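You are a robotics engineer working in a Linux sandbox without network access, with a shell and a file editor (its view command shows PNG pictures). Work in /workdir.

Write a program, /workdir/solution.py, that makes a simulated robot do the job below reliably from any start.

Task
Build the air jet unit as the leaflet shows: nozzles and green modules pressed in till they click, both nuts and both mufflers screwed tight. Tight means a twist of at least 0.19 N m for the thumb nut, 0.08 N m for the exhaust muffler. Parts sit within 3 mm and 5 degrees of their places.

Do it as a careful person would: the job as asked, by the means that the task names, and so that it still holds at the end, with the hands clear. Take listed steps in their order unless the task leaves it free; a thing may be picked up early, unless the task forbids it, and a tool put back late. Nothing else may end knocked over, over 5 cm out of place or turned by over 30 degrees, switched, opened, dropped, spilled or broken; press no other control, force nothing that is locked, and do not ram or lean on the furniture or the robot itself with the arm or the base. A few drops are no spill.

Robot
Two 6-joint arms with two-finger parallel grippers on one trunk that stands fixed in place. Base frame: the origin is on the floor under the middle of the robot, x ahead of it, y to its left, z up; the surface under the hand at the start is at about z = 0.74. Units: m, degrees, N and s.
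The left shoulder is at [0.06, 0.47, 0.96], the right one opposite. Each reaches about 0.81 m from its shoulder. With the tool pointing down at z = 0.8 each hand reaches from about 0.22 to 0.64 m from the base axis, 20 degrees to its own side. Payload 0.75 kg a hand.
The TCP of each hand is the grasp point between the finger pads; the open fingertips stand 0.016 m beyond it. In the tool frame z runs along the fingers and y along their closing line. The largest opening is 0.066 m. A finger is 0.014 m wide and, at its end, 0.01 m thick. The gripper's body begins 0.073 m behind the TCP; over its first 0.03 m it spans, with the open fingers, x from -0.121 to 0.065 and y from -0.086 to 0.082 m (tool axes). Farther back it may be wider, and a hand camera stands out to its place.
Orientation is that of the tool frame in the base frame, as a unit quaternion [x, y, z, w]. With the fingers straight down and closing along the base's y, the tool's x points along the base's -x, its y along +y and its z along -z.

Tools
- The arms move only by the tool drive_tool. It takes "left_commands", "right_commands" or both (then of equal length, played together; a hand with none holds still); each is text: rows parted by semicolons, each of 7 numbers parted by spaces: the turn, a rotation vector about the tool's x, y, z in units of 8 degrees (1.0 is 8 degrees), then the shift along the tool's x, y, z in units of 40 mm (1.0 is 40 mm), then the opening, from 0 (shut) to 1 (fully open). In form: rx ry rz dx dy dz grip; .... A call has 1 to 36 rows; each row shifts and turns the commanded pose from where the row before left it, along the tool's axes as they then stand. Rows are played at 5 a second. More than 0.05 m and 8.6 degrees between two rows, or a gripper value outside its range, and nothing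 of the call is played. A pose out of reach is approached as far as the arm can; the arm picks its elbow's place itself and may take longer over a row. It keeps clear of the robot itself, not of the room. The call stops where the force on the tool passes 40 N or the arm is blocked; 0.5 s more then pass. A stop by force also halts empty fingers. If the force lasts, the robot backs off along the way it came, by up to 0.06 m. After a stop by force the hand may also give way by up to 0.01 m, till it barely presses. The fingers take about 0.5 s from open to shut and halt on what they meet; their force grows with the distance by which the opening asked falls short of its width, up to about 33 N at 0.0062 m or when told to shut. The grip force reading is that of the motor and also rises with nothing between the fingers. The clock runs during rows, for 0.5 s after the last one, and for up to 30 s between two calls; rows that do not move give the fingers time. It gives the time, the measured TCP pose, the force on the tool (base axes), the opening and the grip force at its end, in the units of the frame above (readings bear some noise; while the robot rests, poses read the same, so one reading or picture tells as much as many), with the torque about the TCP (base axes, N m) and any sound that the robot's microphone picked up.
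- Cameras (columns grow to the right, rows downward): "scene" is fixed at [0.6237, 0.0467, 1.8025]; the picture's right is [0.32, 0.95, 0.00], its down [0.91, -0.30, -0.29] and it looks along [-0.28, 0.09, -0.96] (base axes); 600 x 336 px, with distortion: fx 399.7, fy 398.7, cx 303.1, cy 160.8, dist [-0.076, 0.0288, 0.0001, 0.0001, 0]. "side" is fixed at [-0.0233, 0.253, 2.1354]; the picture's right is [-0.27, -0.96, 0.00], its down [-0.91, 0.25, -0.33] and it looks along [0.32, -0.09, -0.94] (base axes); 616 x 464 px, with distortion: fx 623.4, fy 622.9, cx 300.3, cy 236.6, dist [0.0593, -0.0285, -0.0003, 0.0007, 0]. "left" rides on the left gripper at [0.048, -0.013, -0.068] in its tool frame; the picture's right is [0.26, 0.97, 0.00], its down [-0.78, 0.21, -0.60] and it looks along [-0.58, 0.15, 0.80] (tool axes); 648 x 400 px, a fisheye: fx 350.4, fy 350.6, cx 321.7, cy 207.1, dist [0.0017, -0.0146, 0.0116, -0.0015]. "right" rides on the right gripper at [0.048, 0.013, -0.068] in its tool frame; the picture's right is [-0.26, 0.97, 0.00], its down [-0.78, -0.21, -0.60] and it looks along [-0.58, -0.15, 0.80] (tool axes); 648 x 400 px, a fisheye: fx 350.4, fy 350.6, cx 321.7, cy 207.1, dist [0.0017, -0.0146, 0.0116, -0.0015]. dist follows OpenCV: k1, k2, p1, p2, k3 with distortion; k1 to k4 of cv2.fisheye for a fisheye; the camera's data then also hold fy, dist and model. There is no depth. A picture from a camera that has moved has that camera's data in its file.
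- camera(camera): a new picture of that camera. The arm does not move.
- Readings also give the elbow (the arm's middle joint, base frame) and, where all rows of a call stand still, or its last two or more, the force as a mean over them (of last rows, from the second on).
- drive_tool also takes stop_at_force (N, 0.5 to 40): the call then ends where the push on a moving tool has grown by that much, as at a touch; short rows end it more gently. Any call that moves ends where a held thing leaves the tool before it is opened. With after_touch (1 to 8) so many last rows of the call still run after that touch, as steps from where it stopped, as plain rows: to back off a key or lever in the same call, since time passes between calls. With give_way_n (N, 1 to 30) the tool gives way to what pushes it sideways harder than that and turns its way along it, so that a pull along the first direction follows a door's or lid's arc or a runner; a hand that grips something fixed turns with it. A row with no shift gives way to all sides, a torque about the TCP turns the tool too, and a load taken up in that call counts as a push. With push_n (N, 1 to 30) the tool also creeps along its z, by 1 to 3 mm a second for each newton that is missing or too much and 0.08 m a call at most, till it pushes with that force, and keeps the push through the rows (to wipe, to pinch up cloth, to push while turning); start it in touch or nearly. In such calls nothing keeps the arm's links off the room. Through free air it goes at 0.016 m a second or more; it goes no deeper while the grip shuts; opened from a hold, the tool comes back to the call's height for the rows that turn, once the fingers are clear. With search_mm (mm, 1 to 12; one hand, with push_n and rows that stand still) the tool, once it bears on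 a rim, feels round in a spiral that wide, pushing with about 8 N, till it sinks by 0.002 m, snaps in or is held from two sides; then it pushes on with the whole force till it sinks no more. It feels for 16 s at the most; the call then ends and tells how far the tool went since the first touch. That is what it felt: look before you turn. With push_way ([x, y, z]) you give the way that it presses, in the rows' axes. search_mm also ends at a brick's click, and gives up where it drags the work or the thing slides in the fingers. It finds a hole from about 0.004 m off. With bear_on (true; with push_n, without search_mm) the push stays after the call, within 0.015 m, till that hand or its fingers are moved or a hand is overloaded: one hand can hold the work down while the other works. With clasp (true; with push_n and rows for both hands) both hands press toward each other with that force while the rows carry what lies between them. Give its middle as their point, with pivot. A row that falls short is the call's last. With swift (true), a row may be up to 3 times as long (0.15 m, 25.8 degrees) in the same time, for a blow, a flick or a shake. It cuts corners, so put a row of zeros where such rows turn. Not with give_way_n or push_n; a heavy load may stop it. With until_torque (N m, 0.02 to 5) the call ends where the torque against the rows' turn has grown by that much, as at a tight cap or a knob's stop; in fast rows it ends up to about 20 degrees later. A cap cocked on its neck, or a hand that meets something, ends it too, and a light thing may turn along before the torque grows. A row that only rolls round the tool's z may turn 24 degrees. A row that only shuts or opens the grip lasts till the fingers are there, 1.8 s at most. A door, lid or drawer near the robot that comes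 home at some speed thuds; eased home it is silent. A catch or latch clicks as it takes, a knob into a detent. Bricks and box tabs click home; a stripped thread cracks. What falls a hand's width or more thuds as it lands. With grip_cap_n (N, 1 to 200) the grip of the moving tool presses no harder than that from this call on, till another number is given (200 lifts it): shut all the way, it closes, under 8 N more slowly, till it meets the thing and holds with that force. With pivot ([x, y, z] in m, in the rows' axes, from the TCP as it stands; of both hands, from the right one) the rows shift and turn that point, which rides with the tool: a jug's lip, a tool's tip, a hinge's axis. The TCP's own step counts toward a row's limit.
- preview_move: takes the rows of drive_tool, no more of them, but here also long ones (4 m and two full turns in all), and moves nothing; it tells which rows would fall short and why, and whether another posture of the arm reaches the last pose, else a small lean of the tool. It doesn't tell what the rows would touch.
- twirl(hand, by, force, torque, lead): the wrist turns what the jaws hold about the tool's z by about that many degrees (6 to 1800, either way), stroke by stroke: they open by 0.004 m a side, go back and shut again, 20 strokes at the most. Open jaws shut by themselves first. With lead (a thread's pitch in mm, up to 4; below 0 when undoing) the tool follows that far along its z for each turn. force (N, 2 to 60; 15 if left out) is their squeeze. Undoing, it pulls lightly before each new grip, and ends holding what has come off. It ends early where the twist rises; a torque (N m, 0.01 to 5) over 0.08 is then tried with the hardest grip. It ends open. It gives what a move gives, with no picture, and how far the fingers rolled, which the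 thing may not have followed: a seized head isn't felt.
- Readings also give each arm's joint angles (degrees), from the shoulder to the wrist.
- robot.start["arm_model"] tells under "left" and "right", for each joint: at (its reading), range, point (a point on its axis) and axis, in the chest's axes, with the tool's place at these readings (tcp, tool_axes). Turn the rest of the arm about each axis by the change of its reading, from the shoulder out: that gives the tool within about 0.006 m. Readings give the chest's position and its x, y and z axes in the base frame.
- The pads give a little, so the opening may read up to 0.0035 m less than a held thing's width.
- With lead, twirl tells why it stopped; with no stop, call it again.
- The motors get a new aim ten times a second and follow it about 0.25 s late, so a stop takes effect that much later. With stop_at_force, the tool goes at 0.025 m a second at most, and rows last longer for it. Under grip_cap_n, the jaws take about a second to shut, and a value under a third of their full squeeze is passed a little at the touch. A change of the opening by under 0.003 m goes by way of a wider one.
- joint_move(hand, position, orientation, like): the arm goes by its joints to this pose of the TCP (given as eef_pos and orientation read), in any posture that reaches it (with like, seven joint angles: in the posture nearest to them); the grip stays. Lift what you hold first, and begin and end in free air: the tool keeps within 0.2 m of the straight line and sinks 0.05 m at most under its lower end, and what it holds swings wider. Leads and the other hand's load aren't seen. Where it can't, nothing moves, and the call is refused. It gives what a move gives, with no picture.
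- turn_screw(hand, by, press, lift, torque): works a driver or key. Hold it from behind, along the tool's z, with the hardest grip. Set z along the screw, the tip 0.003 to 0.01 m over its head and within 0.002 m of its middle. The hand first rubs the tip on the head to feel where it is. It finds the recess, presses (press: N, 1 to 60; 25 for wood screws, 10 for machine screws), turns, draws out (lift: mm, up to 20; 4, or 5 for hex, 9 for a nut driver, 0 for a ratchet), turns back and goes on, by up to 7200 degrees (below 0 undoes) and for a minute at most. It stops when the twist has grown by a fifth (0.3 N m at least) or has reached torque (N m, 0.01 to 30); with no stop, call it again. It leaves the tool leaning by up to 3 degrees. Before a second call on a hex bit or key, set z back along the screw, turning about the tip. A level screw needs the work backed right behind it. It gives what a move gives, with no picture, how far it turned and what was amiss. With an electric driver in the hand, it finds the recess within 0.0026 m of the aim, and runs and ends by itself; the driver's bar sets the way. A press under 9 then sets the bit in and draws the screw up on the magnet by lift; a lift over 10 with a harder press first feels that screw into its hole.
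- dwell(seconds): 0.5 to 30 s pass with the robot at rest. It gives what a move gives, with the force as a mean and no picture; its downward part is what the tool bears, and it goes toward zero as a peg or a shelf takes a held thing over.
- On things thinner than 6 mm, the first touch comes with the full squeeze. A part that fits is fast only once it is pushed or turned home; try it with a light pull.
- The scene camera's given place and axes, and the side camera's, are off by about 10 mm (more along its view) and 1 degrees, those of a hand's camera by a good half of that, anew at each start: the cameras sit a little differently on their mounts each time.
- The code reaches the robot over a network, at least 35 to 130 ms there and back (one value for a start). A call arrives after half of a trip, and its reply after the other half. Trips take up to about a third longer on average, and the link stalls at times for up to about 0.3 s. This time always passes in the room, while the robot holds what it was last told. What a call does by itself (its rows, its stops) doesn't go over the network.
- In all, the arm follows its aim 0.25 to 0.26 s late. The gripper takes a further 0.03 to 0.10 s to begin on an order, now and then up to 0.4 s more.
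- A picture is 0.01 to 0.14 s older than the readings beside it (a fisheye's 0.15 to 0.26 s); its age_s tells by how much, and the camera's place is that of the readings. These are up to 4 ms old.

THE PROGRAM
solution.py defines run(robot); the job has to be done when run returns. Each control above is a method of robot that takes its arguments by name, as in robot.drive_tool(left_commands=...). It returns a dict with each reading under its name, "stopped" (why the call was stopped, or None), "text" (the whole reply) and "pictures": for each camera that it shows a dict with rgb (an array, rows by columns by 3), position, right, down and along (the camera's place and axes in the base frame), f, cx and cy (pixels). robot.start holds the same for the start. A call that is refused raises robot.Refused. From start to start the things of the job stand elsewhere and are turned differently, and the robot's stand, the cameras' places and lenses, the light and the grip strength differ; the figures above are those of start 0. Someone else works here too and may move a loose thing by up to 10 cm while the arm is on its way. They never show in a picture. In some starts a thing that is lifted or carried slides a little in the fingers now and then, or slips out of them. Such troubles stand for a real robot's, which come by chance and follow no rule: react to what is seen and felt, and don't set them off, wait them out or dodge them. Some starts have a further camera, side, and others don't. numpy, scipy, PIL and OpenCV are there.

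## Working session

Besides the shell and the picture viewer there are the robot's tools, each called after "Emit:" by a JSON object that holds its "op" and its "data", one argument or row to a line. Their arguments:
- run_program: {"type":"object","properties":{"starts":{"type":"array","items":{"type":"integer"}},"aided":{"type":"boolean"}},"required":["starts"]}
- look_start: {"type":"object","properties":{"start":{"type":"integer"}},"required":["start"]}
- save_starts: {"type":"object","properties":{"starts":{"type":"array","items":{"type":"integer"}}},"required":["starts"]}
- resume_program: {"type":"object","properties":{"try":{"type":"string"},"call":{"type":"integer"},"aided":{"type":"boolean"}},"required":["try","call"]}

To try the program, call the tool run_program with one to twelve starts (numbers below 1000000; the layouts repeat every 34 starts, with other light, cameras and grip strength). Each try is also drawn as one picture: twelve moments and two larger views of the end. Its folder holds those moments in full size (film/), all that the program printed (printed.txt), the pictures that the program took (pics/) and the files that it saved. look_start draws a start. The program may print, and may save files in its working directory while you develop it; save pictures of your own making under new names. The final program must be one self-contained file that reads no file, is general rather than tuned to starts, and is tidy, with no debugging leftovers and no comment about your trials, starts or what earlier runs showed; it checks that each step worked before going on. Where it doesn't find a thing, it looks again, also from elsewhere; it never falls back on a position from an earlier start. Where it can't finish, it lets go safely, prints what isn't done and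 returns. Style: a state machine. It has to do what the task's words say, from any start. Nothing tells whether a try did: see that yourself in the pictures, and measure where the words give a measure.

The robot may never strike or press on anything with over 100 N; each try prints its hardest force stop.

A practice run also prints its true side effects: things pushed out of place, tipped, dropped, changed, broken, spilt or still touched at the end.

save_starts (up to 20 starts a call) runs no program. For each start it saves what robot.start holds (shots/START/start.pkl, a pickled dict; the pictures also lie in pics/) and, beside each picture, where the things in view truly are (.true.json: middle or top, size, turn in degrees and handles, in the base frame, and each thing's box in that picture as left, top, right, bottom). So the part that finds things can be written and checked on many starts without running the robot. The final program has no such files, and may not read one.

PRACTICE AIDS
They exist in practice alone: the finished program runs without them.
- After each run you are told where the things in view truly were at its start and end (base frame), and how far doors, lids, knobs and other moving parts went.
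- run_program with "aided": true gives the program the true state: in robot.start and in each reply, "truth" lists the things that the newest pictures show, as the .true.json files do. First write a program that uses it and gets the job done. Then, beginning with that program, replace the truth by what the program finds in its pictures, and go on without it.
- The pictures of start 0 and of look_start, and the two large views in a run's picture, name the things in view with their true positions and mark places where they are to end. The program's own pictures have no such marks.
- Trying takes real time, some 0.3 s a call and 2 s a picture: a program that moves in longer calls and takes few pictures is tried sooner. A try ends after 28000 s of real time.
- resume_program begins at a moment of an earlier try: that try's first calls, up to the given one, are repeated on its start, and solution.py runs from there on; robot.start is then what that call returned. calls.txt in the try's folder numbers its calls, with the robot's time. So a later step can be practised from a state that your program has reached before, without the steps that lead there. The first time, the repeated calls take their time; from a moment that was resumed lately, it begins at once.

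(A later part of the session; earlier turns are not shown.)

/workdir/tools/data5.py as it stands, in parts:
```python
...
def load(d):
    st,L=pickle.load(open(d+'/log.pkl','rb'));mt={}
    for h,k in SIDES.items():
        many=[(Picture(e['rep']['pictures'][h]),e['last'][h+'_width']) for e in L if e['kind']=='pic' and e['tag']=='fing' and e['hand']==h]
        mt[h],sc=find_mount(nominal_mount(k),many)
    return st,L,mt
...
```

View /workdir/v/a.png

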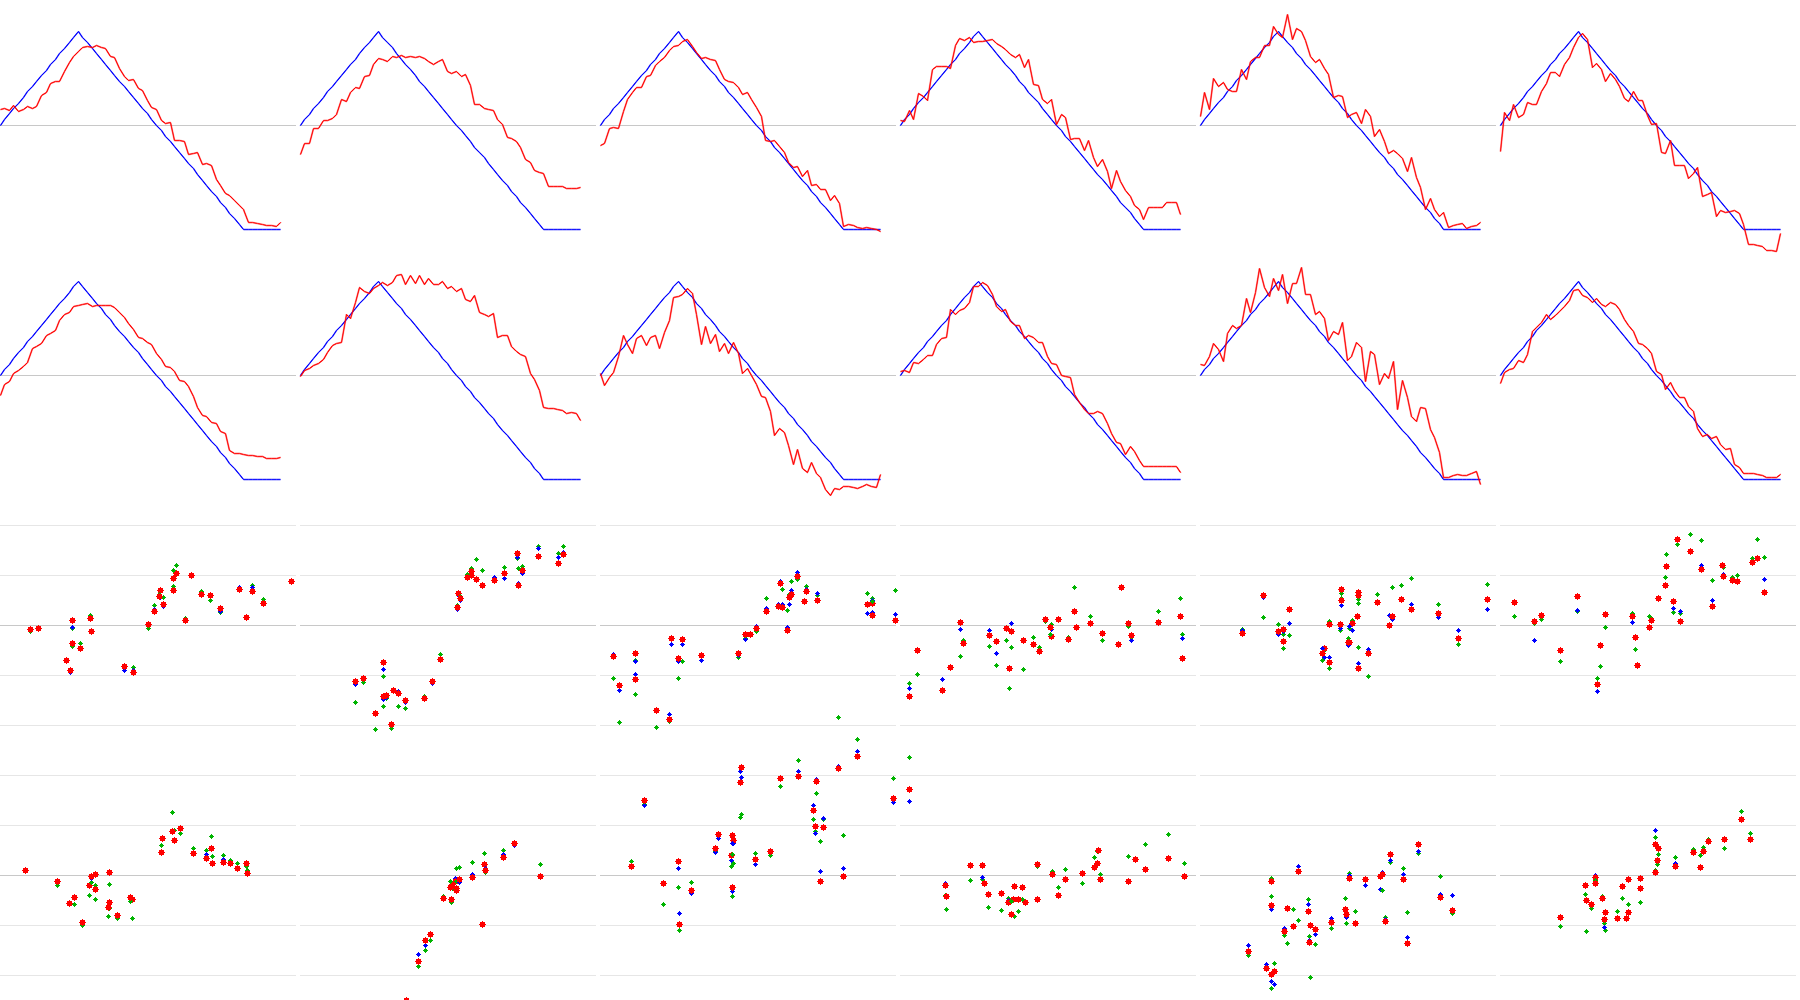

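```bash
cd /workdir && ls -la . src tools && cat src/a_geom.py src/c_kin.py
```

```text
.:
total 52
drwxr-xr-x 10 agent agent 4096 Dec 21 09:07 .
drwxr-xr-x 22 root  root  4096 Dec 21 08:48 ..
drwxr-xr-x  2 agent agent 4096 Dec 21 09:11 __pycache__
drwxr-xr-x  2 agent agent 4096 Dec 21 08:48 pics
-rw-r--r--  1 agent agent 2016 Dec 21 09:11 probe.py
drwxr-xr-x  9 agent agent 4096 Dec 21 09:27 runs
drwxr-xr-x 36 agent agent 4096 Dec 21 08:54 shots
-rw-r--r--  1 agent agent  673 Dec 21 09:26 solution.py
drwxr-xr-x  3 agent agent 4096 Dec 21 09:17 src
drwxr-xr-x  3 agent agent 4096 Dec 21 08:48 start0
drwxr-xr-x  2 agent agent 4096 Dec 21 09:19 tools
drwxr-xr-x  2 agent agent 4096 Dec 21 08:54 v

src:
total 40
drwxr-xr-x  3 agent agent  4096 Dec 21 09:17 .
drwxr-xr-x 10 agent agent  4096 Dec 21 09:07 ..
drwxr-xr-x  2 agent agent  4096 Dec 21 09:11 __pycache__
-rw-r--r--  1 agent agent  5085 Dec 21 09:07 a_geom.py
-rw-r--r--  1 agent agent 10585 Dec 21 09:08 b_vision.py
-rw-r--r--  1 agent agent  2477 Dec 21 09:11 c_kin.py
-rw-r--r--  1 agent agent  3097 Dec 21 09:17 d_hand.py

tools:
total 36
drwxr-xr-x  2 agent agent 4096 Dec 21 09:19 .
drwxr-xr-x 10 agent agent 4096 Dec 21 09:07 ..
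-rw-r--r--  1 agent agent  585 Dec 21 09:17 data5.py
-rw-r--r--  1 agent agent  628 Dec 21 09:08 dbg.py
-rw-r--r--  1 agent agent 2996 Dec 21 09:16 geofit.py
-rw-r--r--  1 agent agent  397 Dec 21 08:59 kin.py
-rw-r--r--  1 agent agent 1098 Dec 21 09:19 ortho.py
-rw-r--r--  1 agent agent  825 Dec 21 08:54 sheet.py
-rw-r--r--  1 agent agent  313 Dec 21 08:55 truth.py
import math
from collections import namedtuple

import cv2
import numpy as np
from scipy.spatial.transform import Rotation

MM = 1e-3
DEG = math.pi / 180
UP = np.array([0.0, 0.0, 1.0])


# ------------------------------------------------------------------ poses

def pose(at=(0, 0, 0), turn=None):
    """A 4 x 4 pose from a place and a rotation matrix."""
    T = np.eye(4)
    T[:3, 3] = at
    if turn is not None:
        T[:3, :3] = turn
    return T


def spin(vector):
    return cv2.Rodrigues(np.asarray(vector, float))[0]


def spin_vector(R):
    return Rotation.from_matrix(R[:3, :3]).as_rotvec()


def flat(x=0.0, y=0.0, z=0.0, yaw=0.0):
    return pose((x, y, z), spin(UP * yaw))


def inv(T):
    return pose(-T[:3, :3].T @ T[:3, 3], T[:3, :3].T)


def apply(T, points):
    return np.asarray(points, float) @ T[:3, :3].T + T[:3, 3]


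def nudge(step):
    """The pose of a small step: three shifts, then a rotation vector."""
    return pose(step[:3], spin(step[3:]))


def step_of(T):
    return np.r_[T[:3, 3], spin_vector(T)]


def shifted(T, by):
    return pose(by) @ T


def yaw_of(T):
    return math.atan2(T[1, 0] - T[0, 1], T[0, 0] + T[1, 1])


def lean_of(T):
    return math.acos(np.clip(T[2, 2], -1, 1))


def wrap(angle, period=2 * math.pi):
    return (angle + period / 2) % period - period / 2


def unit(v):
    return v / (np.linalg.norm(v, axis=-1, keepdims=True) + 1e-12)


def norm(v):
    return float(np.linalg.norm(v))


# ----------------------------------------------------------------- solids

class Solid:
    """A convex solid spanned between two polygons, with points along its edges."""

    def __init__(self, low, high, paint, traced=True):
        low, high = np.array(low, float), np.array(high, float)
        n = len(low)
        nxt = np.roll(np.arange(n), -1)
        self.paint, self.traced = paint, traced
        self.corners = np.vstack([low, high])
        self.middle = self.corners.mean(0)
        self.radius = np.linalg.norm(self.corners - self.middle, axis=1).max()
        caps = [np.cross(ring - ring.mean(0), ring[nxt] - ring.mean(0)).sum(0) for ring in (low, high)]
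        normals = unit(1e6 * np.vstack([np.cross(high[nxt] - low, high - low[nxt]), caps]))
        on_face = np.vstack([(low + high + low[nxt] + high[nxt]) / 4, low.mean(0), high.mean(0)])
        normals *= np.sign(((on_face - self.middle) * normals).sum(1))[:, None]
        self.normals, self.offsets = normals, (on_face * normals).sum(1)
        edges = []
        for i, j in enumerate(nxt):
            edges += [(low[i], low[j], i, n), (high[i], high[j], i, n + 1), (low[j], high[j], i, j)]
        points, ways, faces = [], [], []
        for a, b, face, other in edges:
            length = norm(b - a)
            if length > 0.2 * MM:
                count = math.ceil(length / (1.2 * MM))
                points += [a + (b - a) * (k + 0.5) / count for k in range(count)]
                ways += [(b - a) / length] * count
                faces += [(face, other)] * count
        self.points, self.ways, self.faces = np.array(points), np.array(ways), np.array(faces)

    def outline(self, eye):
        """Points of the silhouette seen from eye, with their tangents and outward directions."""
        facing = self.normals @ eye > self.offsets
        keep = facing[self.faces[:, 0]] != facing[self.faces[:, 1]]
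        return self.points[keep], self.ways[keep], self.normals[self.faces[keep]].sum(1)

    def hit(self, eye, rays):
        """How far each ray runs till it enters the solid; inf where it misses."""
        depth = np.full(len(rays), np.inf)
        to = self.middle - eye
        near = np.flatnonzero(to @ to - (rays @ to) ** 2 < self.radius ** 2)
        if len(near):
            slope = rays[near] @ self.normals.T
            t = (self.offsets - self.normals @ eye) / np.where(np.abs(slope) < 1e-12, 1e-12, slope)
            enter = np.where(slope < 0, t, -np.inf).max(1)
            leave = np.where(slope >= 0, t, np.inf).min(1)
            depth[near] = np.where((enter < leave) & (enter > 0), enter, np.inf)
        return depth

    def distance(self, points):
        """A lower bound of each point's distance from the solid, below zero inside."""
        return (points @ self.normals.T - self.offsets).max(1)


def box(x, y, z0, z1, size_x, size_y, paint, traced=True):
    """A box, given in millimetres."""
    ring = np.array([[-1, -1], [1, -1], [1, 1], [-1, 1]]) * [size_x / 2, size_y / 2] + [x, y]
    return Solid(np.c_[ring, [z0] * 4] * MM, np.c_[ring, [z1] * 4] * MM, paint, traced)


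def rod(x, y, z0, z1, across, paint, top=None, traced=True):
    """An upright cylinder, or a cone where the top's diameter is given, in millimetres."""
    angles = np.arange(20) * math.pi / 10
    ring = np.c_[np.cos(angles), np.sin(angles)] * 0.504
    return Solid(np.c_[ring * across + [x, y], [z0] * 20] * MM,
                 np.c_[ring * (top or across) + [x, y], [z1] * 20] * MM, paint, traced)


def dot(x, y, z, across, paint, traced=True):
    return rod(x, y, z, z + 0.05, across, paint, traced=traced)
from b_vision import *


# ------------------------------------------------------------- kinematics

SIDES = {"left": 1, "right": -1}
UPPER_ARM = np.array([0.0595, 0.0, 0.3])
FOREARM, WRIST_TO_TCP = 0.3, 0.1997
STRETCH = norm(UPPER_ARM) + FOREARM
TOOL_DOWN = np.diag([-1.0, 1.0, -1.0])
FLANGE = np.array([[0.0, 0.0, 1.0], [0.0, 1.0, 0.0], [-1.0, 0.0, 0.0]])


def about(axis, angle):
    return spin(np.eye(3)[axis] * angle)


def forward(shoulder, q):
    """The tool's pose for six joint angles, each counted right-handed along the arm."""
    R = about(2, q[0]) @ about(1, q[1])
    elbow = shoulder + R @ UPPER_ARM
    R = R @ about(1, q[2])
    wrist = elbow + R[:, 0] * FOREARM
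    R = R @ about(0, q[3]) @ about(1, q[4]) @ about(0, q[5]) @ FLANGE
    return pose(wrist + R[:, 2] * WRIST_TO_TCP, R)


def inverse(shoulder, T):
    """The elbow-up joint angles for a tool pose, and the shoulder's distance from the wrist."""
    wrist = T[:3, 3] - T[:3, 2] * WRIST_TO_TCP - shoulder
    span, upper = norm(wrist), norm(UPPER_ARM)
    lift = math.acos(np.clip((upper ** 2 + span ** 2 - FOREARM ** 2) / (2 * upper * span), -1, 1))
    bend = math.acos(np.clip((span ** 2 - upper ** 2 - FOREARM ** 2) / (2 * upper * FOREARM), -1, 1))
    crank = math.atan2(UPPER_ARM[2], UPPER_ARM[0])
    q0 = math.atan2(wrist[1], wrist[0])
    q1 = crank - lift - math.atan2(wrist[2], math.hypot(*wrist[:2]))
    q2 = bend - crank
    W = (about(2, q0) @ about(1, q1 + q2)).T @ T[:3, :3] @ FLANGE.T
    q = [q0, q1, q2, math.atan2(W[1, 0], -W[2, 0]), math.acos(np.clip(W[0, 0], -1, 1)), math.atan2(W[0, 1], W[0, 2])]
    return np.array(q), span


def lean_and_roll(shoulder, T):
    """A tool's attitude in the arm's plane: its lean from straight down, and its roll."""
    out = T[:3, 3] - shoulder
    R = about(2, -math.atan2(out[1], out[0])) @ T[:3, :3] @ TOOL_DOWN
    lean = unit(np.cross(UP, R[:, 2])) * lean_of(R)
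    return np.r_[lean[:2], yaw_of(spin(-lean) @ R)]


def glide(shoulder, a, b, share):
    """A pose on the straight way from a to b that turns the wrist clear of its end stop."""
    at = a[:3, 3] + (b[:3, 3] - a[:3, 3]) * share
    x, y, roll = lean_and_roll(shoulder, a) * (1 - share) + lean_and_roll(shoulder, b) * share
    out = at - shoulder
    return pose(at, about(2, math.atan2(out[1], out[0])) @ spin([x, y, 0]) @ about(2, roll) @ TOOL_DOWN)


def row(step, grip):
    return " ".join("%.5f" % v for v in [*step[3:] / (8 * DEG), *step[:3] / 0.04, grip])
```

```bash
cd /workdir && cat src/b_vision.py src/d_hand.py probe.py solution.py
```

```text
from a_geom import *


# --------------------------------------------------------------- pictures

PAINTS = {name: np.array(rgb) for name, rgb in dict(
    grey=(0.60, 0.60, 0.60), dark=(0.20, 0.20, 0.20), white=(0.68, 0.68, 0.68),
    brass=(0.55, 0.42, 0.15), orange=(0.58, 0.28, 0.14), red=(0.66, 0.24, 0.22),
    green=(0.20, 0.50, 0.28), blue=(0.20, 0.34, 0.60), finger=(0.18, 0.18, 0.18)).items()}


def contrast(inside, outside):
    """Colour weights under which the step from one paint to the other measures 1."""
    step = PAINTS[inside] - PAINTS.get(outside, PAINTS[inside])
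    hue = step - step.mean()
    if norm(step) < 0.2:
        return np.zeros(3)
    weights = hue + step.mean() * (0.1 if norm(hue) > 0.1 else 1.0)
    return weights / (weights @ step)


CONTRAST = np.array([[contrast(a, b) for b in [*PAINTS, None]] for a in PAINTS])
PAINT_INDEX = {name: k for k, name in enumerate([*PAINTS, None])}


class Picture:
    """One picture, balanced so that the table is a neutral grey, with its lens."""

    def __init__(self, shot):
        rgb = shot["rgb"].astype(np.float32)
        few = rgb[::4, ::4].reshape(-1, 3)
        level = few.mean(1)
        plain = (np.ptp(few, axis=1) < 0.3 * level) & (level > 0.55 * np.percentile(level, 90)) & (level < 240)
        grey = np.median(few[plain] if plain.sum() > 50 else few, axis=0)
        self.rgb = rgb * (0.6 / np.maximum(grey, 20)).astype(np.float32)
        self.size = np.array(rgb.shape[1::-1])
        self.focal = np.array([shot["f"], shot.get("fy", shot["f"])])
        self.centre = np.array([shot["cx"], shot["cy"]])
        self.fisheye = shot.get("model") == "fisheye"
        dist = np.r_[np.ravel(shot.get("dist", [])), np.zeros(5)]
        self.bend = dist[:4] if self.fisheye else np.r_[dist[:2], dist[4], 0]
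        self.given = pose(shot["position"], np.c_[shot["right"], shot["down"], shot["along"]])
        self.given[:3, :3] = Rotation.from_matrix(self.given[:3, :3]).as_matrix()

    def stretch(self, r):
        s = np.minimum(r * r, 2.0)
        return 1 + s * (self.bend[0] + s * (self.bend[1] + s * (self.bend[2] + s * self.bend[3])))

    def project(self, points):
        """Pixels of points given in the camera's frame."""
        off = np.hypot(points[..., 0], points[..., 1]) + 1e-12
        r = np.arctan2(off, points[..., 2]) if self.fisheye else off / np.maximum(points[..., 2], 1e-3)
        return points[..., :2] * (r * self.stretch(r) / off)[..., None] * self.focal + self.centre

    def rays(self, pixels):
        """Unit rays, in the camera's frame, through pixels."""
        q = (np.asarray(pixels, float) - self.centre) / self.focal
        seen = np.linalg.norm(q, axis=-1) + 1e-12
        r = seen
        for _ in range(4):
            r = seen / self.stretch(r)
        angle = r if self.fisheye else np.arctan(r)
        return np.concatenate([q * (np.sin(angle) / seen)[..., None], np.cos(angle)[..., None]], -1)

    def inside(self, pixels, margin=3):
        return ((pixels >= margin) & (pixels <= self.size - 1 - margin)).all(-1)

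    def sample(self, pixels):
        """Colours at an array of pixels with two leading dimensions."""
        return cv2.remap(self.rgb, pixels.astype(np.float32), None, cv2.INTER_LINEAR, borderMode=cv2.BORDER_REPLICATE)

    def slopes(self, blur):
        """Colour gradients at that blur, scaled so that a clean step of 1 measures about 1."""
        soft = cv2.GaussianBlur(self.rgb, (0, 0), blur)
        gain = 2.5 * math.hypot(blur, 1.2) / 8
        return np.dstack([cv2.Sobel(soft, -1, 1, 0), cv2.Sobel(soft, -1, 0, 1)]) * gain


Body = namedtuple("Body", "solids at")
Fit = namedtuple("Fit", "move score count spread")


def first_hits(bodies, eye, rays):
    """For each ray the depth and the paint of what it meets first, the table by default."""
    depth = np.full(len(rays), np.inf)
    paint = np.full(len(rays), PAINT_INDEX["grey"])
    for solids, at in bodies:
        local_eye, local_rays = apply(inv(at), eye), rays @ at[:3, :3]
        for solid in solids:
            d = solid.hit(local_eye, local_rays)
            nearer = d < depth
            depth[nearer], paint[nearer] = d[nearer], PAINT_INDEX[solid.paint]
    return depth, paint


class Outline:
    """The colour edges that some bodies should show in a picture, and their fit to it."""

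    def __init__(self, picture, camera, bodies, others=(), gap=3.0):
        self.picture, self.view = picture, inv(camera)
        eye = camera[:3, 3]
        found = [(np.zeros((0, 3)),) * 3 + (np.zeros(0, int),)]
        for solids, at in bodies:
            local_eye = apply(inv(at), eye)
            for solid in solids:
                if solid.traced:
                    p, way, out = solid.outline(local_eye)
                    found.append((apply(at, p), way @ at[:3, :3].T, out @ at[:3, :3].T,
                                  np.full(len(p), PAINT_INDEX[solid.paint])))
        points, ways, outs, paints = (np.concatenate(part) for part in zip(*found))
        pixels = self.pixels(points)
        along = unit(self.pixels(points + ways * 1e-4) - pixels)
        normals = along[:, ::-1] * [1, -1]
        normals *= np.sign(((self.pixels(points + outs * 1e-4) - pixels) * normals).sum(1))[:, None]
        keep = np.flatnonzero(picture.inside(pixels, 4))
        cell = (np.floor(pixels[keep] / gap) @ [1, 1000] * 10 + paints[keep]) * 2 + (normals[keep] @ [0.6, 0.8] > 0)
        keep = keep[np.unique(cell, return_index=True)[1]]
        points, pixels, normals, paints = points[keep], pixels[keep], normals[keep], paints[keep]
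        probes = np.vstack([pixels - normals * 1.2, pixels + normals * 0.5, pixels + normals * 2.5])
        depth, paint = first_hits([*bodies, *others], eye, picture.rays(probes) @ camera[:3, :3].T)
        depth, paint = depth.reshape(3, -1), paint.reshape(3, -1)
        far = np.linalg.norm(points - eye, axis=1)
        weights = CONTRAST[paints, paint[1]]
        keep = ((paint[0] == paints) & (paint[1] == paint[2]) & (depth.min(0) > far - 12 * MM)
                & (depth[1] > far - 1.5 * MM) & weights.any(1))
        self.points, self.normals, self.weights = points[keep], normals[keep], weights[keep]

    def pixels(self, points):
        return self.picture.project(apply(self.view, points))

    def linear(self, pivot, step):
        """The pixels after a step in the pivot's frame, and their derivatives by that step."""
        local = apply(inv(pivot), self.points)
        at = [self.pixels(apply(pivot @ nudge(step + d), local)) for d in np.vstack([np.zeros(6), np.eye(6) * 1e-5])]
        return at[0], np.stack([(a - at[0]) * 1e5 for a in at[1:]], -1)

    def scan(self, pivot, reach, turn, sigma):
        """The best step on a grid of level shifts within reach and turns within turn."""
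        some = slice(None, None, max(1, len(self.points) // 160))
        probe = (self.normals[some, :, None] * self.weights[some, None, :]).reshape(-1, 6).astype(np.float32)
        slope = np.abs(self.linear(pivot, np.zeros(6))[1][some])
        per_metre = np.median(slope[:, :, :2].max((1, 2)))
        per_radian = np.percentile(slope[:, :, 5].max(1), 80)
        blur = max(1.5, reach * per_metre / 14)
        slopes = self.picture.slopes(blur)
        shifts = np.linspace(-reach, reach, 2 * math.ceil(reach * per_metre / blur / 1.3) + 1)
        turns = np.linspace(-turn, turn, 2 * math.ceil(turn * per_radian / blur / 2) + 1)
        grid = np.stack(np.meshgrid(shifts, shifts, [0.0]), -1).reshape(-1, 3)
        local = apply(inv(pivot), self.points[some])
        best = (-np.inf, np.zeros(6))
        for yaw in turns:
            pixels = self.pixels(apply(pivot, apply(flat(yaw=yaw), local) + grid[:, None]))
            u, v = np.moveaxis(np.clip(np.rint(pixels), 0, self.picture.size - 1).astype(int), -1, 0)
            strength = -np.einsum("hnk,nk->hn", slopes[v, u], probe) * self.picture.inside(pixels)
            score = np.clip(strength, -0.2, 0.6).mean(1)
            score -= 0.004 * (((grid / sigma[:3]) ** 2).sum(1) + (yaw / sigma[5]) ** 2)
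            k = score.argmax()
            if score[k] > best[0]:
                best = (score[k], np.r_[grid[k], 0, 0, yaw])
        return best[1]

    def edges(self, pixels, reach):
        """Along each normal: how far off the likeliest edge lies, and how strong it is."""
        run = np.arange(-reach - 2.0, reach + 2.01, 0.5)
        line = pixels[:, None] + self.normals[:, None] * run[:, None]
        side = (self.normals[:, ::-1] * [1, -1])[:, None]
        colours = sum(self.picture.sample(line + side * k) for k in (-1, 0, 1)) / 3
        level = np.einsum("nsk,nk->ns", colours, self.weights)
        drop = (level[:, :-6] + level[:, 1:-5] - level[:, 5:-1] - level[:, 6:]) * 0.7
        run = run[3:-3]
        mid = drop[:, 1:-1]
        peaks = np.where((mid >= drop[:, :-2]) & (mid > drop[:, 2:]), mid, 0)
        k = (np.minimum(peaks, 1.0) * np.exp(-0.5 * (run[1:-1] / reach) ** 2)).argmax(1)
        rows = np.arange(len(k))
        before, peak, after = drop[rows, k], drop[rows, k + 1], drop[rows, k + 2]
        fine = np.clip(0.5 * (after - before) / np.maximum(2 * peak - before - after, 1e-6), -1, 1)
        return run[k + 1] + 0.5 * fine, peaks[rows, k] * self.picture.inside(pixels)

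    def fit(self, pivot, sigma, reach=0.0, turn=0.0, rounds=(7, 4, 2.5)):
        """The move of the bodies that fits best; sigma is its likely size in the pivot's frame."""
        sigma = np.asarray(sigma, float)
        if len(self.points) < 8:
            return Fit(np.eye(4), 0.0, 0, np.diag(sigma ** 2))
        step = self.scan(pivot, reach, turn, sigma) if reach else np.zeros(6)
        prior = np.diag(sigma ** -2)
        for width in rounds:
            pixels, slope = self.linear(pivot, step)
            offset, strength = self.edges(pixels, width)
            slope = np.einsum("nk,nkj->nj", self.normals, slope)
            trust = np.clip((strength - 0.12) / 0.4, 0, 1)
            change = np.zeros(6)
            for scale in (1.0, 0.6, 0.4, 0.3, 0.3):
                miss = offset - slope @ change
                weight = trust / (1 + (miss / (scale * width)) ** 2) ** 2 / 2.0
                known = slope.T @ (slope * weight[:, None]) + prior
                change = np.linalg.solve(known, slope.T @ (weight * offset) - prior @ step)
            step = step + change
        self.good = (np.abs(offset - slope @ change) < 1.3) & (strength > 0.2)
        return Fit(pivot @ nudge(step) @ inv(pivot), float(self.good.mean()), int(self.good.sum()), np.linalg.inv(known))
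from c_kin import *


# ---------------------------------------------------------------- the hand

FULL_OPENING = 0.066
TIP_X, TIP_Z = 4.0, 16.0


def finger_slice(z, width, side, grow=0.0):
    """A finger's cross-section at a height z (mm) in the tool's frame."""
    back = TIP_Z - z
    x, half = TIP_X - 0.091 * back, 5.0 + 0.268 * back + grow
    inner = width / MM / 2 + 0.098 * back - grow
    outer = inner + 1.65 + 0.348 * back + 2 * grow
    rim = half + 0.018 * back
    return np.array([[x + half, inner, z], [x - half, inner, z], [x - rim, outer, z], [x + rim, outer, z]]) * [MM, side * MM, MM]


def finger_tips(width):
    """The fingers' ends, whose outline tells where the camera sits."""
    tips = [Solid(finger_slice(TIP_Z, width, side), finger_slice(-20, width, side), "finger") for side in (-1, 1)]
    for tip in tips:
        real = tip.faces.max(1) < 5
        tip.points, tip.ways, tip.faces = tip.points[real], tip.ways[real], tip.faces[real]
    return tips


def finger_shades(width):
    """The fingers and their roots, a little oversize: what they may hide from the camera."""
    shades = []
    for side in (-1, 1):
        shades.append(Solid(finger_slice(TIP_Z + 0.5, width, side, 0.3), finger_slice(-60, width, side, 1.0), None))
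        shades.append(box(-2, side * (width / MM / 2 + 28), -70, -27, 40, 36, None))
    return shades


def nominal_mount(side):
    along, right = unit(np.array([-0.5767, 0.153 * side, 0.8025])), np.array([0.256 * side, 0.9667, 0])
    right = unit(right - along * (right @ along))
    return pose((0.0477, -0.0126 * side, -0.0681), np.c_[right, np.cross(along, right), along])


def find_mount(mount, shots):
    """The camera's pose on the hand, from pictures of the fingers at several openings."""
    sigma = np.r_[[5 * MM] * 3, [0.3 * DEG] * 3]
    prior, pivot, step = np.diag(sigma ** -2), pose(mount[:3, 3]), np.zeros(6)
    picture, width = shots[0]
    step[:3] = max((Outline(picture, shifted(mount, -UP * z), [Body(finger_tips(width), np.eye(4))])
                    .fit(pivot, sigma, reach=0.016, rounds=(14, 8, 4))._replace(spread=z) for z in (-0.008, 0, 0.008)),
                   key=lambda fit: fit.score).move[:3, 3]
    for reach in (20, 14, 9, 6, 4, 3, 2.5, 2.5):
        camera = inv(pivot @ nudge(step) @ inv(pivot)) @ mount
        known, pull, good = prior.copy(), -prior @ step, []
        for picture, width in shots:
            outline = Outline(picture, camera, [Body(finger_tips(width), np.eye(4))])
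            pixels, slope = outline.linear(pivot, np.zeros(6))
            offset, strength = outline.edges(pixels, reach)
            slope = np.einsum("nk,nkj->nj", outline.normals, slope)
            weight = np.clip((strength - 0.12) / 0.4, 0, 1) / (1 + (offset / (0.5 * reach)) ** 2) ** 2
            known += slope.T @ (slope * weight[:, None])
            pull += slope.T @ (weight * offset)
            good += list((np.abs(offset) < 1) & (strength > 0.2))
        step = step + np.linalg.solve(known, pull)
    return inv(pivot @ nudge(step) @ inv(pivot)) @ mount, float(np.mean(good))
import sys; sys.path.insert(0,'/workdir/src')
from c_kin import *
import pickle
def down(p,yaw, pitch=0.0):
    return pose(p,about(2,yaw*DEG)@TOOL_DOWN@about(1,pitch*DEG))
class P:
    def __init__(s, robot):
        s.r = robot; s.last = robot.start; s.log = []
        s.sh={h:np.array([.06,.47*k,.96]) for h,k in SIDES.items()}
        s.cmd = {h: s.pose(h) for h in SIDES}; s.grip = {'left': 1.0, 'right': 1.0}
    def pose(s, h): return pose(s.last[h + '_eef_pos'], Rotation.from_quat(s.last[h + '_orientation']).as_matrix())
    def go(s, h, T, grip=None, step=0.03, hold=0, say=False, tag='', **kw):
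        if grip is not None: s.grip[h] = grip
        grip = s.grip[h];A=s.cmd[h];sh=s.sh[h]
        q,span=inverse(sh,T)
        if span>.6 or abs(q[5])>168*DEG or q[4]<8*DEG: print('skip',h,np.round(q/DEG),span);return False
        n=1
        while True:
            W=[A]+[glide(sh,A,T,(k+1)/n) for k in range(n)];S=[step_of(inv(a)@b) for a,b in zip(W,W[1:])]
            if max(max(norm(x[:3])/step,norm(x[3:])/(8*DEG)) for x in S)<=1:break
            n+=1
        rows=[row(x,grip) for x in S]+[row(np.zeros(6),grip)]*hold
        for k in range(0,len(rows),36): s.last = s.r.drive_tool(**{h + '_commands': ';'.join(rows[k:k+36])}, **kw)
        s.cmd[h] = T; Tm = s.pose(h)
        s.log.append(dict(kind='go', tag=tag, hand=h, cmd=T, rep=s.last))
        if say or s.extra(): print('go', h, np.round(T[:3,3], 4), 'err mm', np.round((Tm-T)[:3,3] * 1000, 1), s.last[h + '_contact_force'], s.last[h+'_width'], s.last['stopped'], 't', s.last['t'],s.extra())
        if s.last['stopped']: s.cmd[h] = Tm
        return True
    def extra(s):
        return ' | '.join(l for l in s.last['text'].split('\n') if not l.startswith(('left_', 'right_', 'chest', 't:', 'left joints', 'right joints')))
    def pic(s, c, tag=''):
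        r = s.r.camera(camera=c); s.log.append(dict(kind='pic', tag=tag, hand=c, rep=r, last=s.last)); return r
    def save(s): pickle.dump((s.r.start,s.log), open('log.pkl', 'wb'))
import sys; sys.path.insert(0, '/workdir')
from probe import *
def run(robot):
    s = P(robot); rng = np.random.default_rng(0);sh=s.sh['left']
    for name,T in (('near',down([.36,.2,.84],-20)),('far',down([.5,.13,.84],-60))):
        s.go('left',T,hold=3);q0=inverse(sh,T)[0]
        for a in list(np.arange(1,19)*.1)+list(1.8-np.arange(1,37)*.1):
            s.go('left',forward(sh,q0+a*DEG),tag='stair'+name)
        for k in range(8): s.go('left',s.cmd['left'],tag='stair'+name)
        q=q0.copy()
        for k in range(30):
            q=q0+rng.uniform(-2.5,2.5,6)*DEG
            for j in range(3): s.go('left',forward(sh,q),tag='step'+name,step=.05)
    s.save()
```

```bash
cd /workdir && cat tools/sheet.py tools/truth.py tools/dbg.py tools/data5.py tools/geofit.py && ls runs runs/005_start0 shots/0 shots/0/pics start0/pics && cat start0/pics/000_scene.true.json 2>/dev/null | head -50; python3 -c "
import pickle
s=pickle.load(open('shots/0/start.pkl','rb'))
print(s.keys()); print(s['text'][:3000])
"
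```

```text
import cv2, numpy as np, sys
def sheet(files, out, cols=3, scale=1.0, labels=None):
    ims=[cv2.imread(f) if isinstance(f,str) else f for f in files]
    ims=[cv2.resize(i,None,fx=scale,fy=scale,interpolation=cv2.INTER_CUBIC if scale>1 else cv2.INTER_AREA) for i in ims]
    H=max(i.shape[0] for i in ims); W=max(i.shape[1] for i in ims)
    rows=(len(ims)+cols-1)//cols
    S=np.zeros((rows*H,cols*W,3),np.uint8)
    for k,i in enumerate(ims):
        r,c=divmod(k,cols); S[r*H:r*H+i.shape[0],c*W:c*W+i.shape[1]]=i
        l=labels[k] if labels else (files[k][-28:] if isinstance(files[k],str) else str(k))
        cv2.putText(S,l,(c*W+3,r*H+14),cv2.FONT_HERSHEY_SIMPLEX,0.45,(0,255,255),1,cv2.LINE_AA)
    cv2.imwrite(out,S)
if __name__=='__main__':
    sheet(sys.argv[4:],sys.argv[1],int(sys.argv[2]),float(sys.argv[3]))
import json,glob,numpy as np
def things(s):
    out=[]
    for f in sorted(glob.glob(f'/workdir/shots/{s}/pics/*.true.json')):
        for t in json.load(open(f))['things']:
            if not any(o['name']==t['name'] and np.allclose(o['centre'],t['centre'],atol=1e-4) for o in out): out.append(t)
    return out
import sys; sys.path.insert(0,'/workdir/src'); sys.path.insert(0,'/workdir/tools')
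import numpy as np, cv2, pickle
from sheet import sheet
def draw(o,fit=None,scale=1.5,im=None):
    from a_geom import apply
    if im is None: im=cv2.resize(np.clip(o.picture.rgb[...,::-1]*255,0,255).astype(np.uint8),None,fx=scale,fy=scale,interpolation=cv2.INTER_CUBIC)
    P=o.points if fit is None else apply(fit.move,o.points)
    g=getattr(o,'good',np.ones(len(P),bool))
    for u,k in zip(o.pixels(P),g):
        cv2.circle(im,tuple(int(v) for v in ((u+.5)*scale-.5)*16),14,(0,255,0) if k else (255,0,255),-1,cv2.LINE_AA,4)
    return im
import sys,time,glob; sys.path.insert(0,'/workdir/tools')
from geofit import *
from d_hand import *
def rp(r,h): return pose(r[h + '_eef_pos'], Rotation.from_quat(r[h + '_orientation']).as_matrix())
def load(d):
    st,L=pickle.load(open(d+'/log.pkl','rb'));mt={}
    for h,k in SIDES.items():
        many=[(Picture(e['rep']['pictures'][h]),e['last'][h+'_width']) for e in L if e['kind']=='pic' and e['tag']=='fing' and e['hand']==h]
        mt[h],sc=find_mount(nominal_mount(k),many)
    return st,L,mt
def shade(mt,w):
    S=finger_shades(w)
    return lambda C:[Body(S,C@inv(mt))]
"""Joint fit of shape parameters and one pose a view."""
from dbg import *
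from b_vision import *
def bary(solids,P):
    A=[];B=[];off=0
    for s in solids:
        n=len(s.corners)//2
        for i in range(n):
            j=(i+1)%n
            for a,b in((i,j),(n+i,n+j),(i,n+i)): A.append(off+a);B.append(off+b)
        off+=2*n
    V=np.vstack([s.corners for s in solids]);A=np.array(A);B=np.array(B);D=V[B]-V[A];L=(D*D).sum(1)+1e-18
    t=np.clip((P@D.T-(V[A]*D).sum(1))/L,0,1)
    k=np.array([np.argmin(((V[A]+D*t[i][:,None]-P[i])**2).sum(1)) for i in range(len(P))])
    return A[k],B[k],t[np.arange(len(P)),k]
def geofit(build,g,free,views,iters=6,gsig=5.0,say=True,widths=(5,4,3,2.5,2.5,2.5,2.5,2.5,2.5)):
    """views: dicts pic, C (camera in the body's frame), C0 prior, sig, arg, others(C) ; build(g,arg) -> solids"""
    g=dict(g);g0=dict(g)
    for it in range(iters):
        cache={};H=np.eye(len(free))/gsig**2;b=-np.array([g[k]-g0[k] for k in free])/gsig**2;st=[];rms=[]
        for v in views:
            piv=v.get('pivot',np.eye(4));acc=[];v['os']=[];w=widths[min(it,len(widths)-1)]
            for pic,arg in v.get('many',[(v.get('pic'),v.get('arg'))]):
                key=repr(arg)
                if key not in cache:
                    S=build(g,arg);V=np.vstack([s.corners for s in S])
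                    cache[key]=(S,[(np.vstack([s.corners for s in build({**g,k:g[k]+.01},arg)])-V)/.01 for k in free])
                S,dV=cache[key]
                o=Outline(pic,v['C'],[Body(S,np.eye(4))],v['others'](v['C']) if 'others' in v else ())
                if len(o.points)<20: continue
                A,B,t=bary(S,o.points)
                pix,J=o.linear(piv,np.zeros(6));off,sg=o.edges(pix,w)
                Jp=np.einsum('nk,nkj->nj',o.normals,J)
                Jg=np.stack([((o.pixels(o.points+.01*(d[A]*(1-t[:,None])+d[B]*t[:,None]))-pix)*o.normals).sum(1)/.01 for d in dV],1)
                o.good=(np.abs(off)<1.0)&(sg>.2);v['o']=o;v['os'].append(o);acc.append((Jp,Jg,off,sg,o.good))
            if not acc: st.append(None);continue
            Jp,Jg,off,sg,good=(np.concatenate(a) for a in zip(*acc))
            W=np.clip((sg-.12)/.4,0,1)/(1+(off/(.45*w))**2)**2
            x0=step_of(inv(piv)@v['C0']@inv(v['C'])@piv);Pr=np.diag(np.array(v['sig'],float)**-2)
            Hp=Jp.T@(Jp*W[:,None])+Pr;bp=Jp.T@(W*off)-Pr@x0;Hpg=Jp.T@(Jg*W[:,None]);Hi=np.linalg.inv(Hp)
            H+=Jg.T@(Jg*W[:,None])-Hpg.T@Hi@Hpg;b+=Jg.T@(W*off)-Hpg.T@Hi@bp;st.append((Hi,bp,Hpg,piv))
            v['score']=good.mean();rms.append((np.sqrt((W*off**2).sum()/(W.sum()+1e-9)),good.mean()))
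        d=np.linalg.solve(H,b)
        for k,x in zip(free,d): g[k]+=x
        for v,s in zip(views,st):
            if s: v['C']=inv(s[3]@nudge(s[0]@(s[1]-s[2]@d))@inv(s[3]))@v['C']
        if say and it in(0,iters-1): print(it,np.round(np.mean(rms,0),3))
    sd=np.sqrt(np.diag(np.linalg.inv(H)))
    print(', '.join(f'{k}={g[k]:.2f}~{s:.2f}' for k,s in zip(free,sd)))
    return g
runs:
003_start0
004_start0
005_start0
005_start13
005_start7
005_start9
006_start5

runs/005_start0:
calls.txt
film
film.png
log.pkl
pics
printed.txt
solution.py

shots/0:
pics
start.pkl

shots/0/pics:
000_left.json
000_left.png
000_left.true.json
000_right.json
000_right.png
000_right.true.json
000_scene.json
000_scene.png
000_scene.true.json
000_side.json
000_side.png
000_side.true.json

start0/pics:
000_left.json
000_left.png
000_right.json
000_right.png
000_scene.json
000_scene.png
000_side.json
000_side.png
dict_keys(['stopped', 'text', 't', 'left_eef_pos', 'left_orientation', 'left_contact_force', 'left_wrist_torque', 'left_width', 'left_finger_force', 'left_joint angles', 'left_elbow', 'right_eef_pos', 'right_orientation', 'right_contact_force', 'right_wrist_torque', 'right_width', 'right_finger_force', 'right_joint angles', 'right_elbow', 'chest position', 'chest axes', 'pictures', 'arm_model'])
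t: 0.0
left_eef_pos: [0.3618, 0.2097, 1.0003]
left_orientation: [0.002, 1.0, 0.007, -0.008]
left_contact_force: [0.1, 0.3, 0.4]
left_wrist_torque: [-0.02, 0.02, 0.03]
left_width: 0.066
left_finger_force: 0.1
left_joint angles: [40.8, 9.1, 0.0, 89.9, 0.0, 82.2, 40.5]
left_elbow: [0.1414, 0.3982, 1.2489]
right_eef_pos: [0.2708, -0.1008, 1.0708]
right_orientation: [-0.002, 1.0, -0.01, -0.005]
right_contact_force: [-1.5, -0.1, -0.5]
right_wrist_torque: [0.02, 0.03, 0.01]
right_width: 0.0661
right_finger_force: 0.1
right_joint angles: [60.2, 14.2, 0.0, 69.2, 0.1, 97.9, 60.0]
right_elbow: [0.1219, -0.3558, 1.2355]
chest position: [0.0001, 0.0001, 0.9599]
chest axes: [[1.0, -0.0004, 0.0], [0.0004, 1.0, 0.0], [0.0, 0.0, 1.0]]
```

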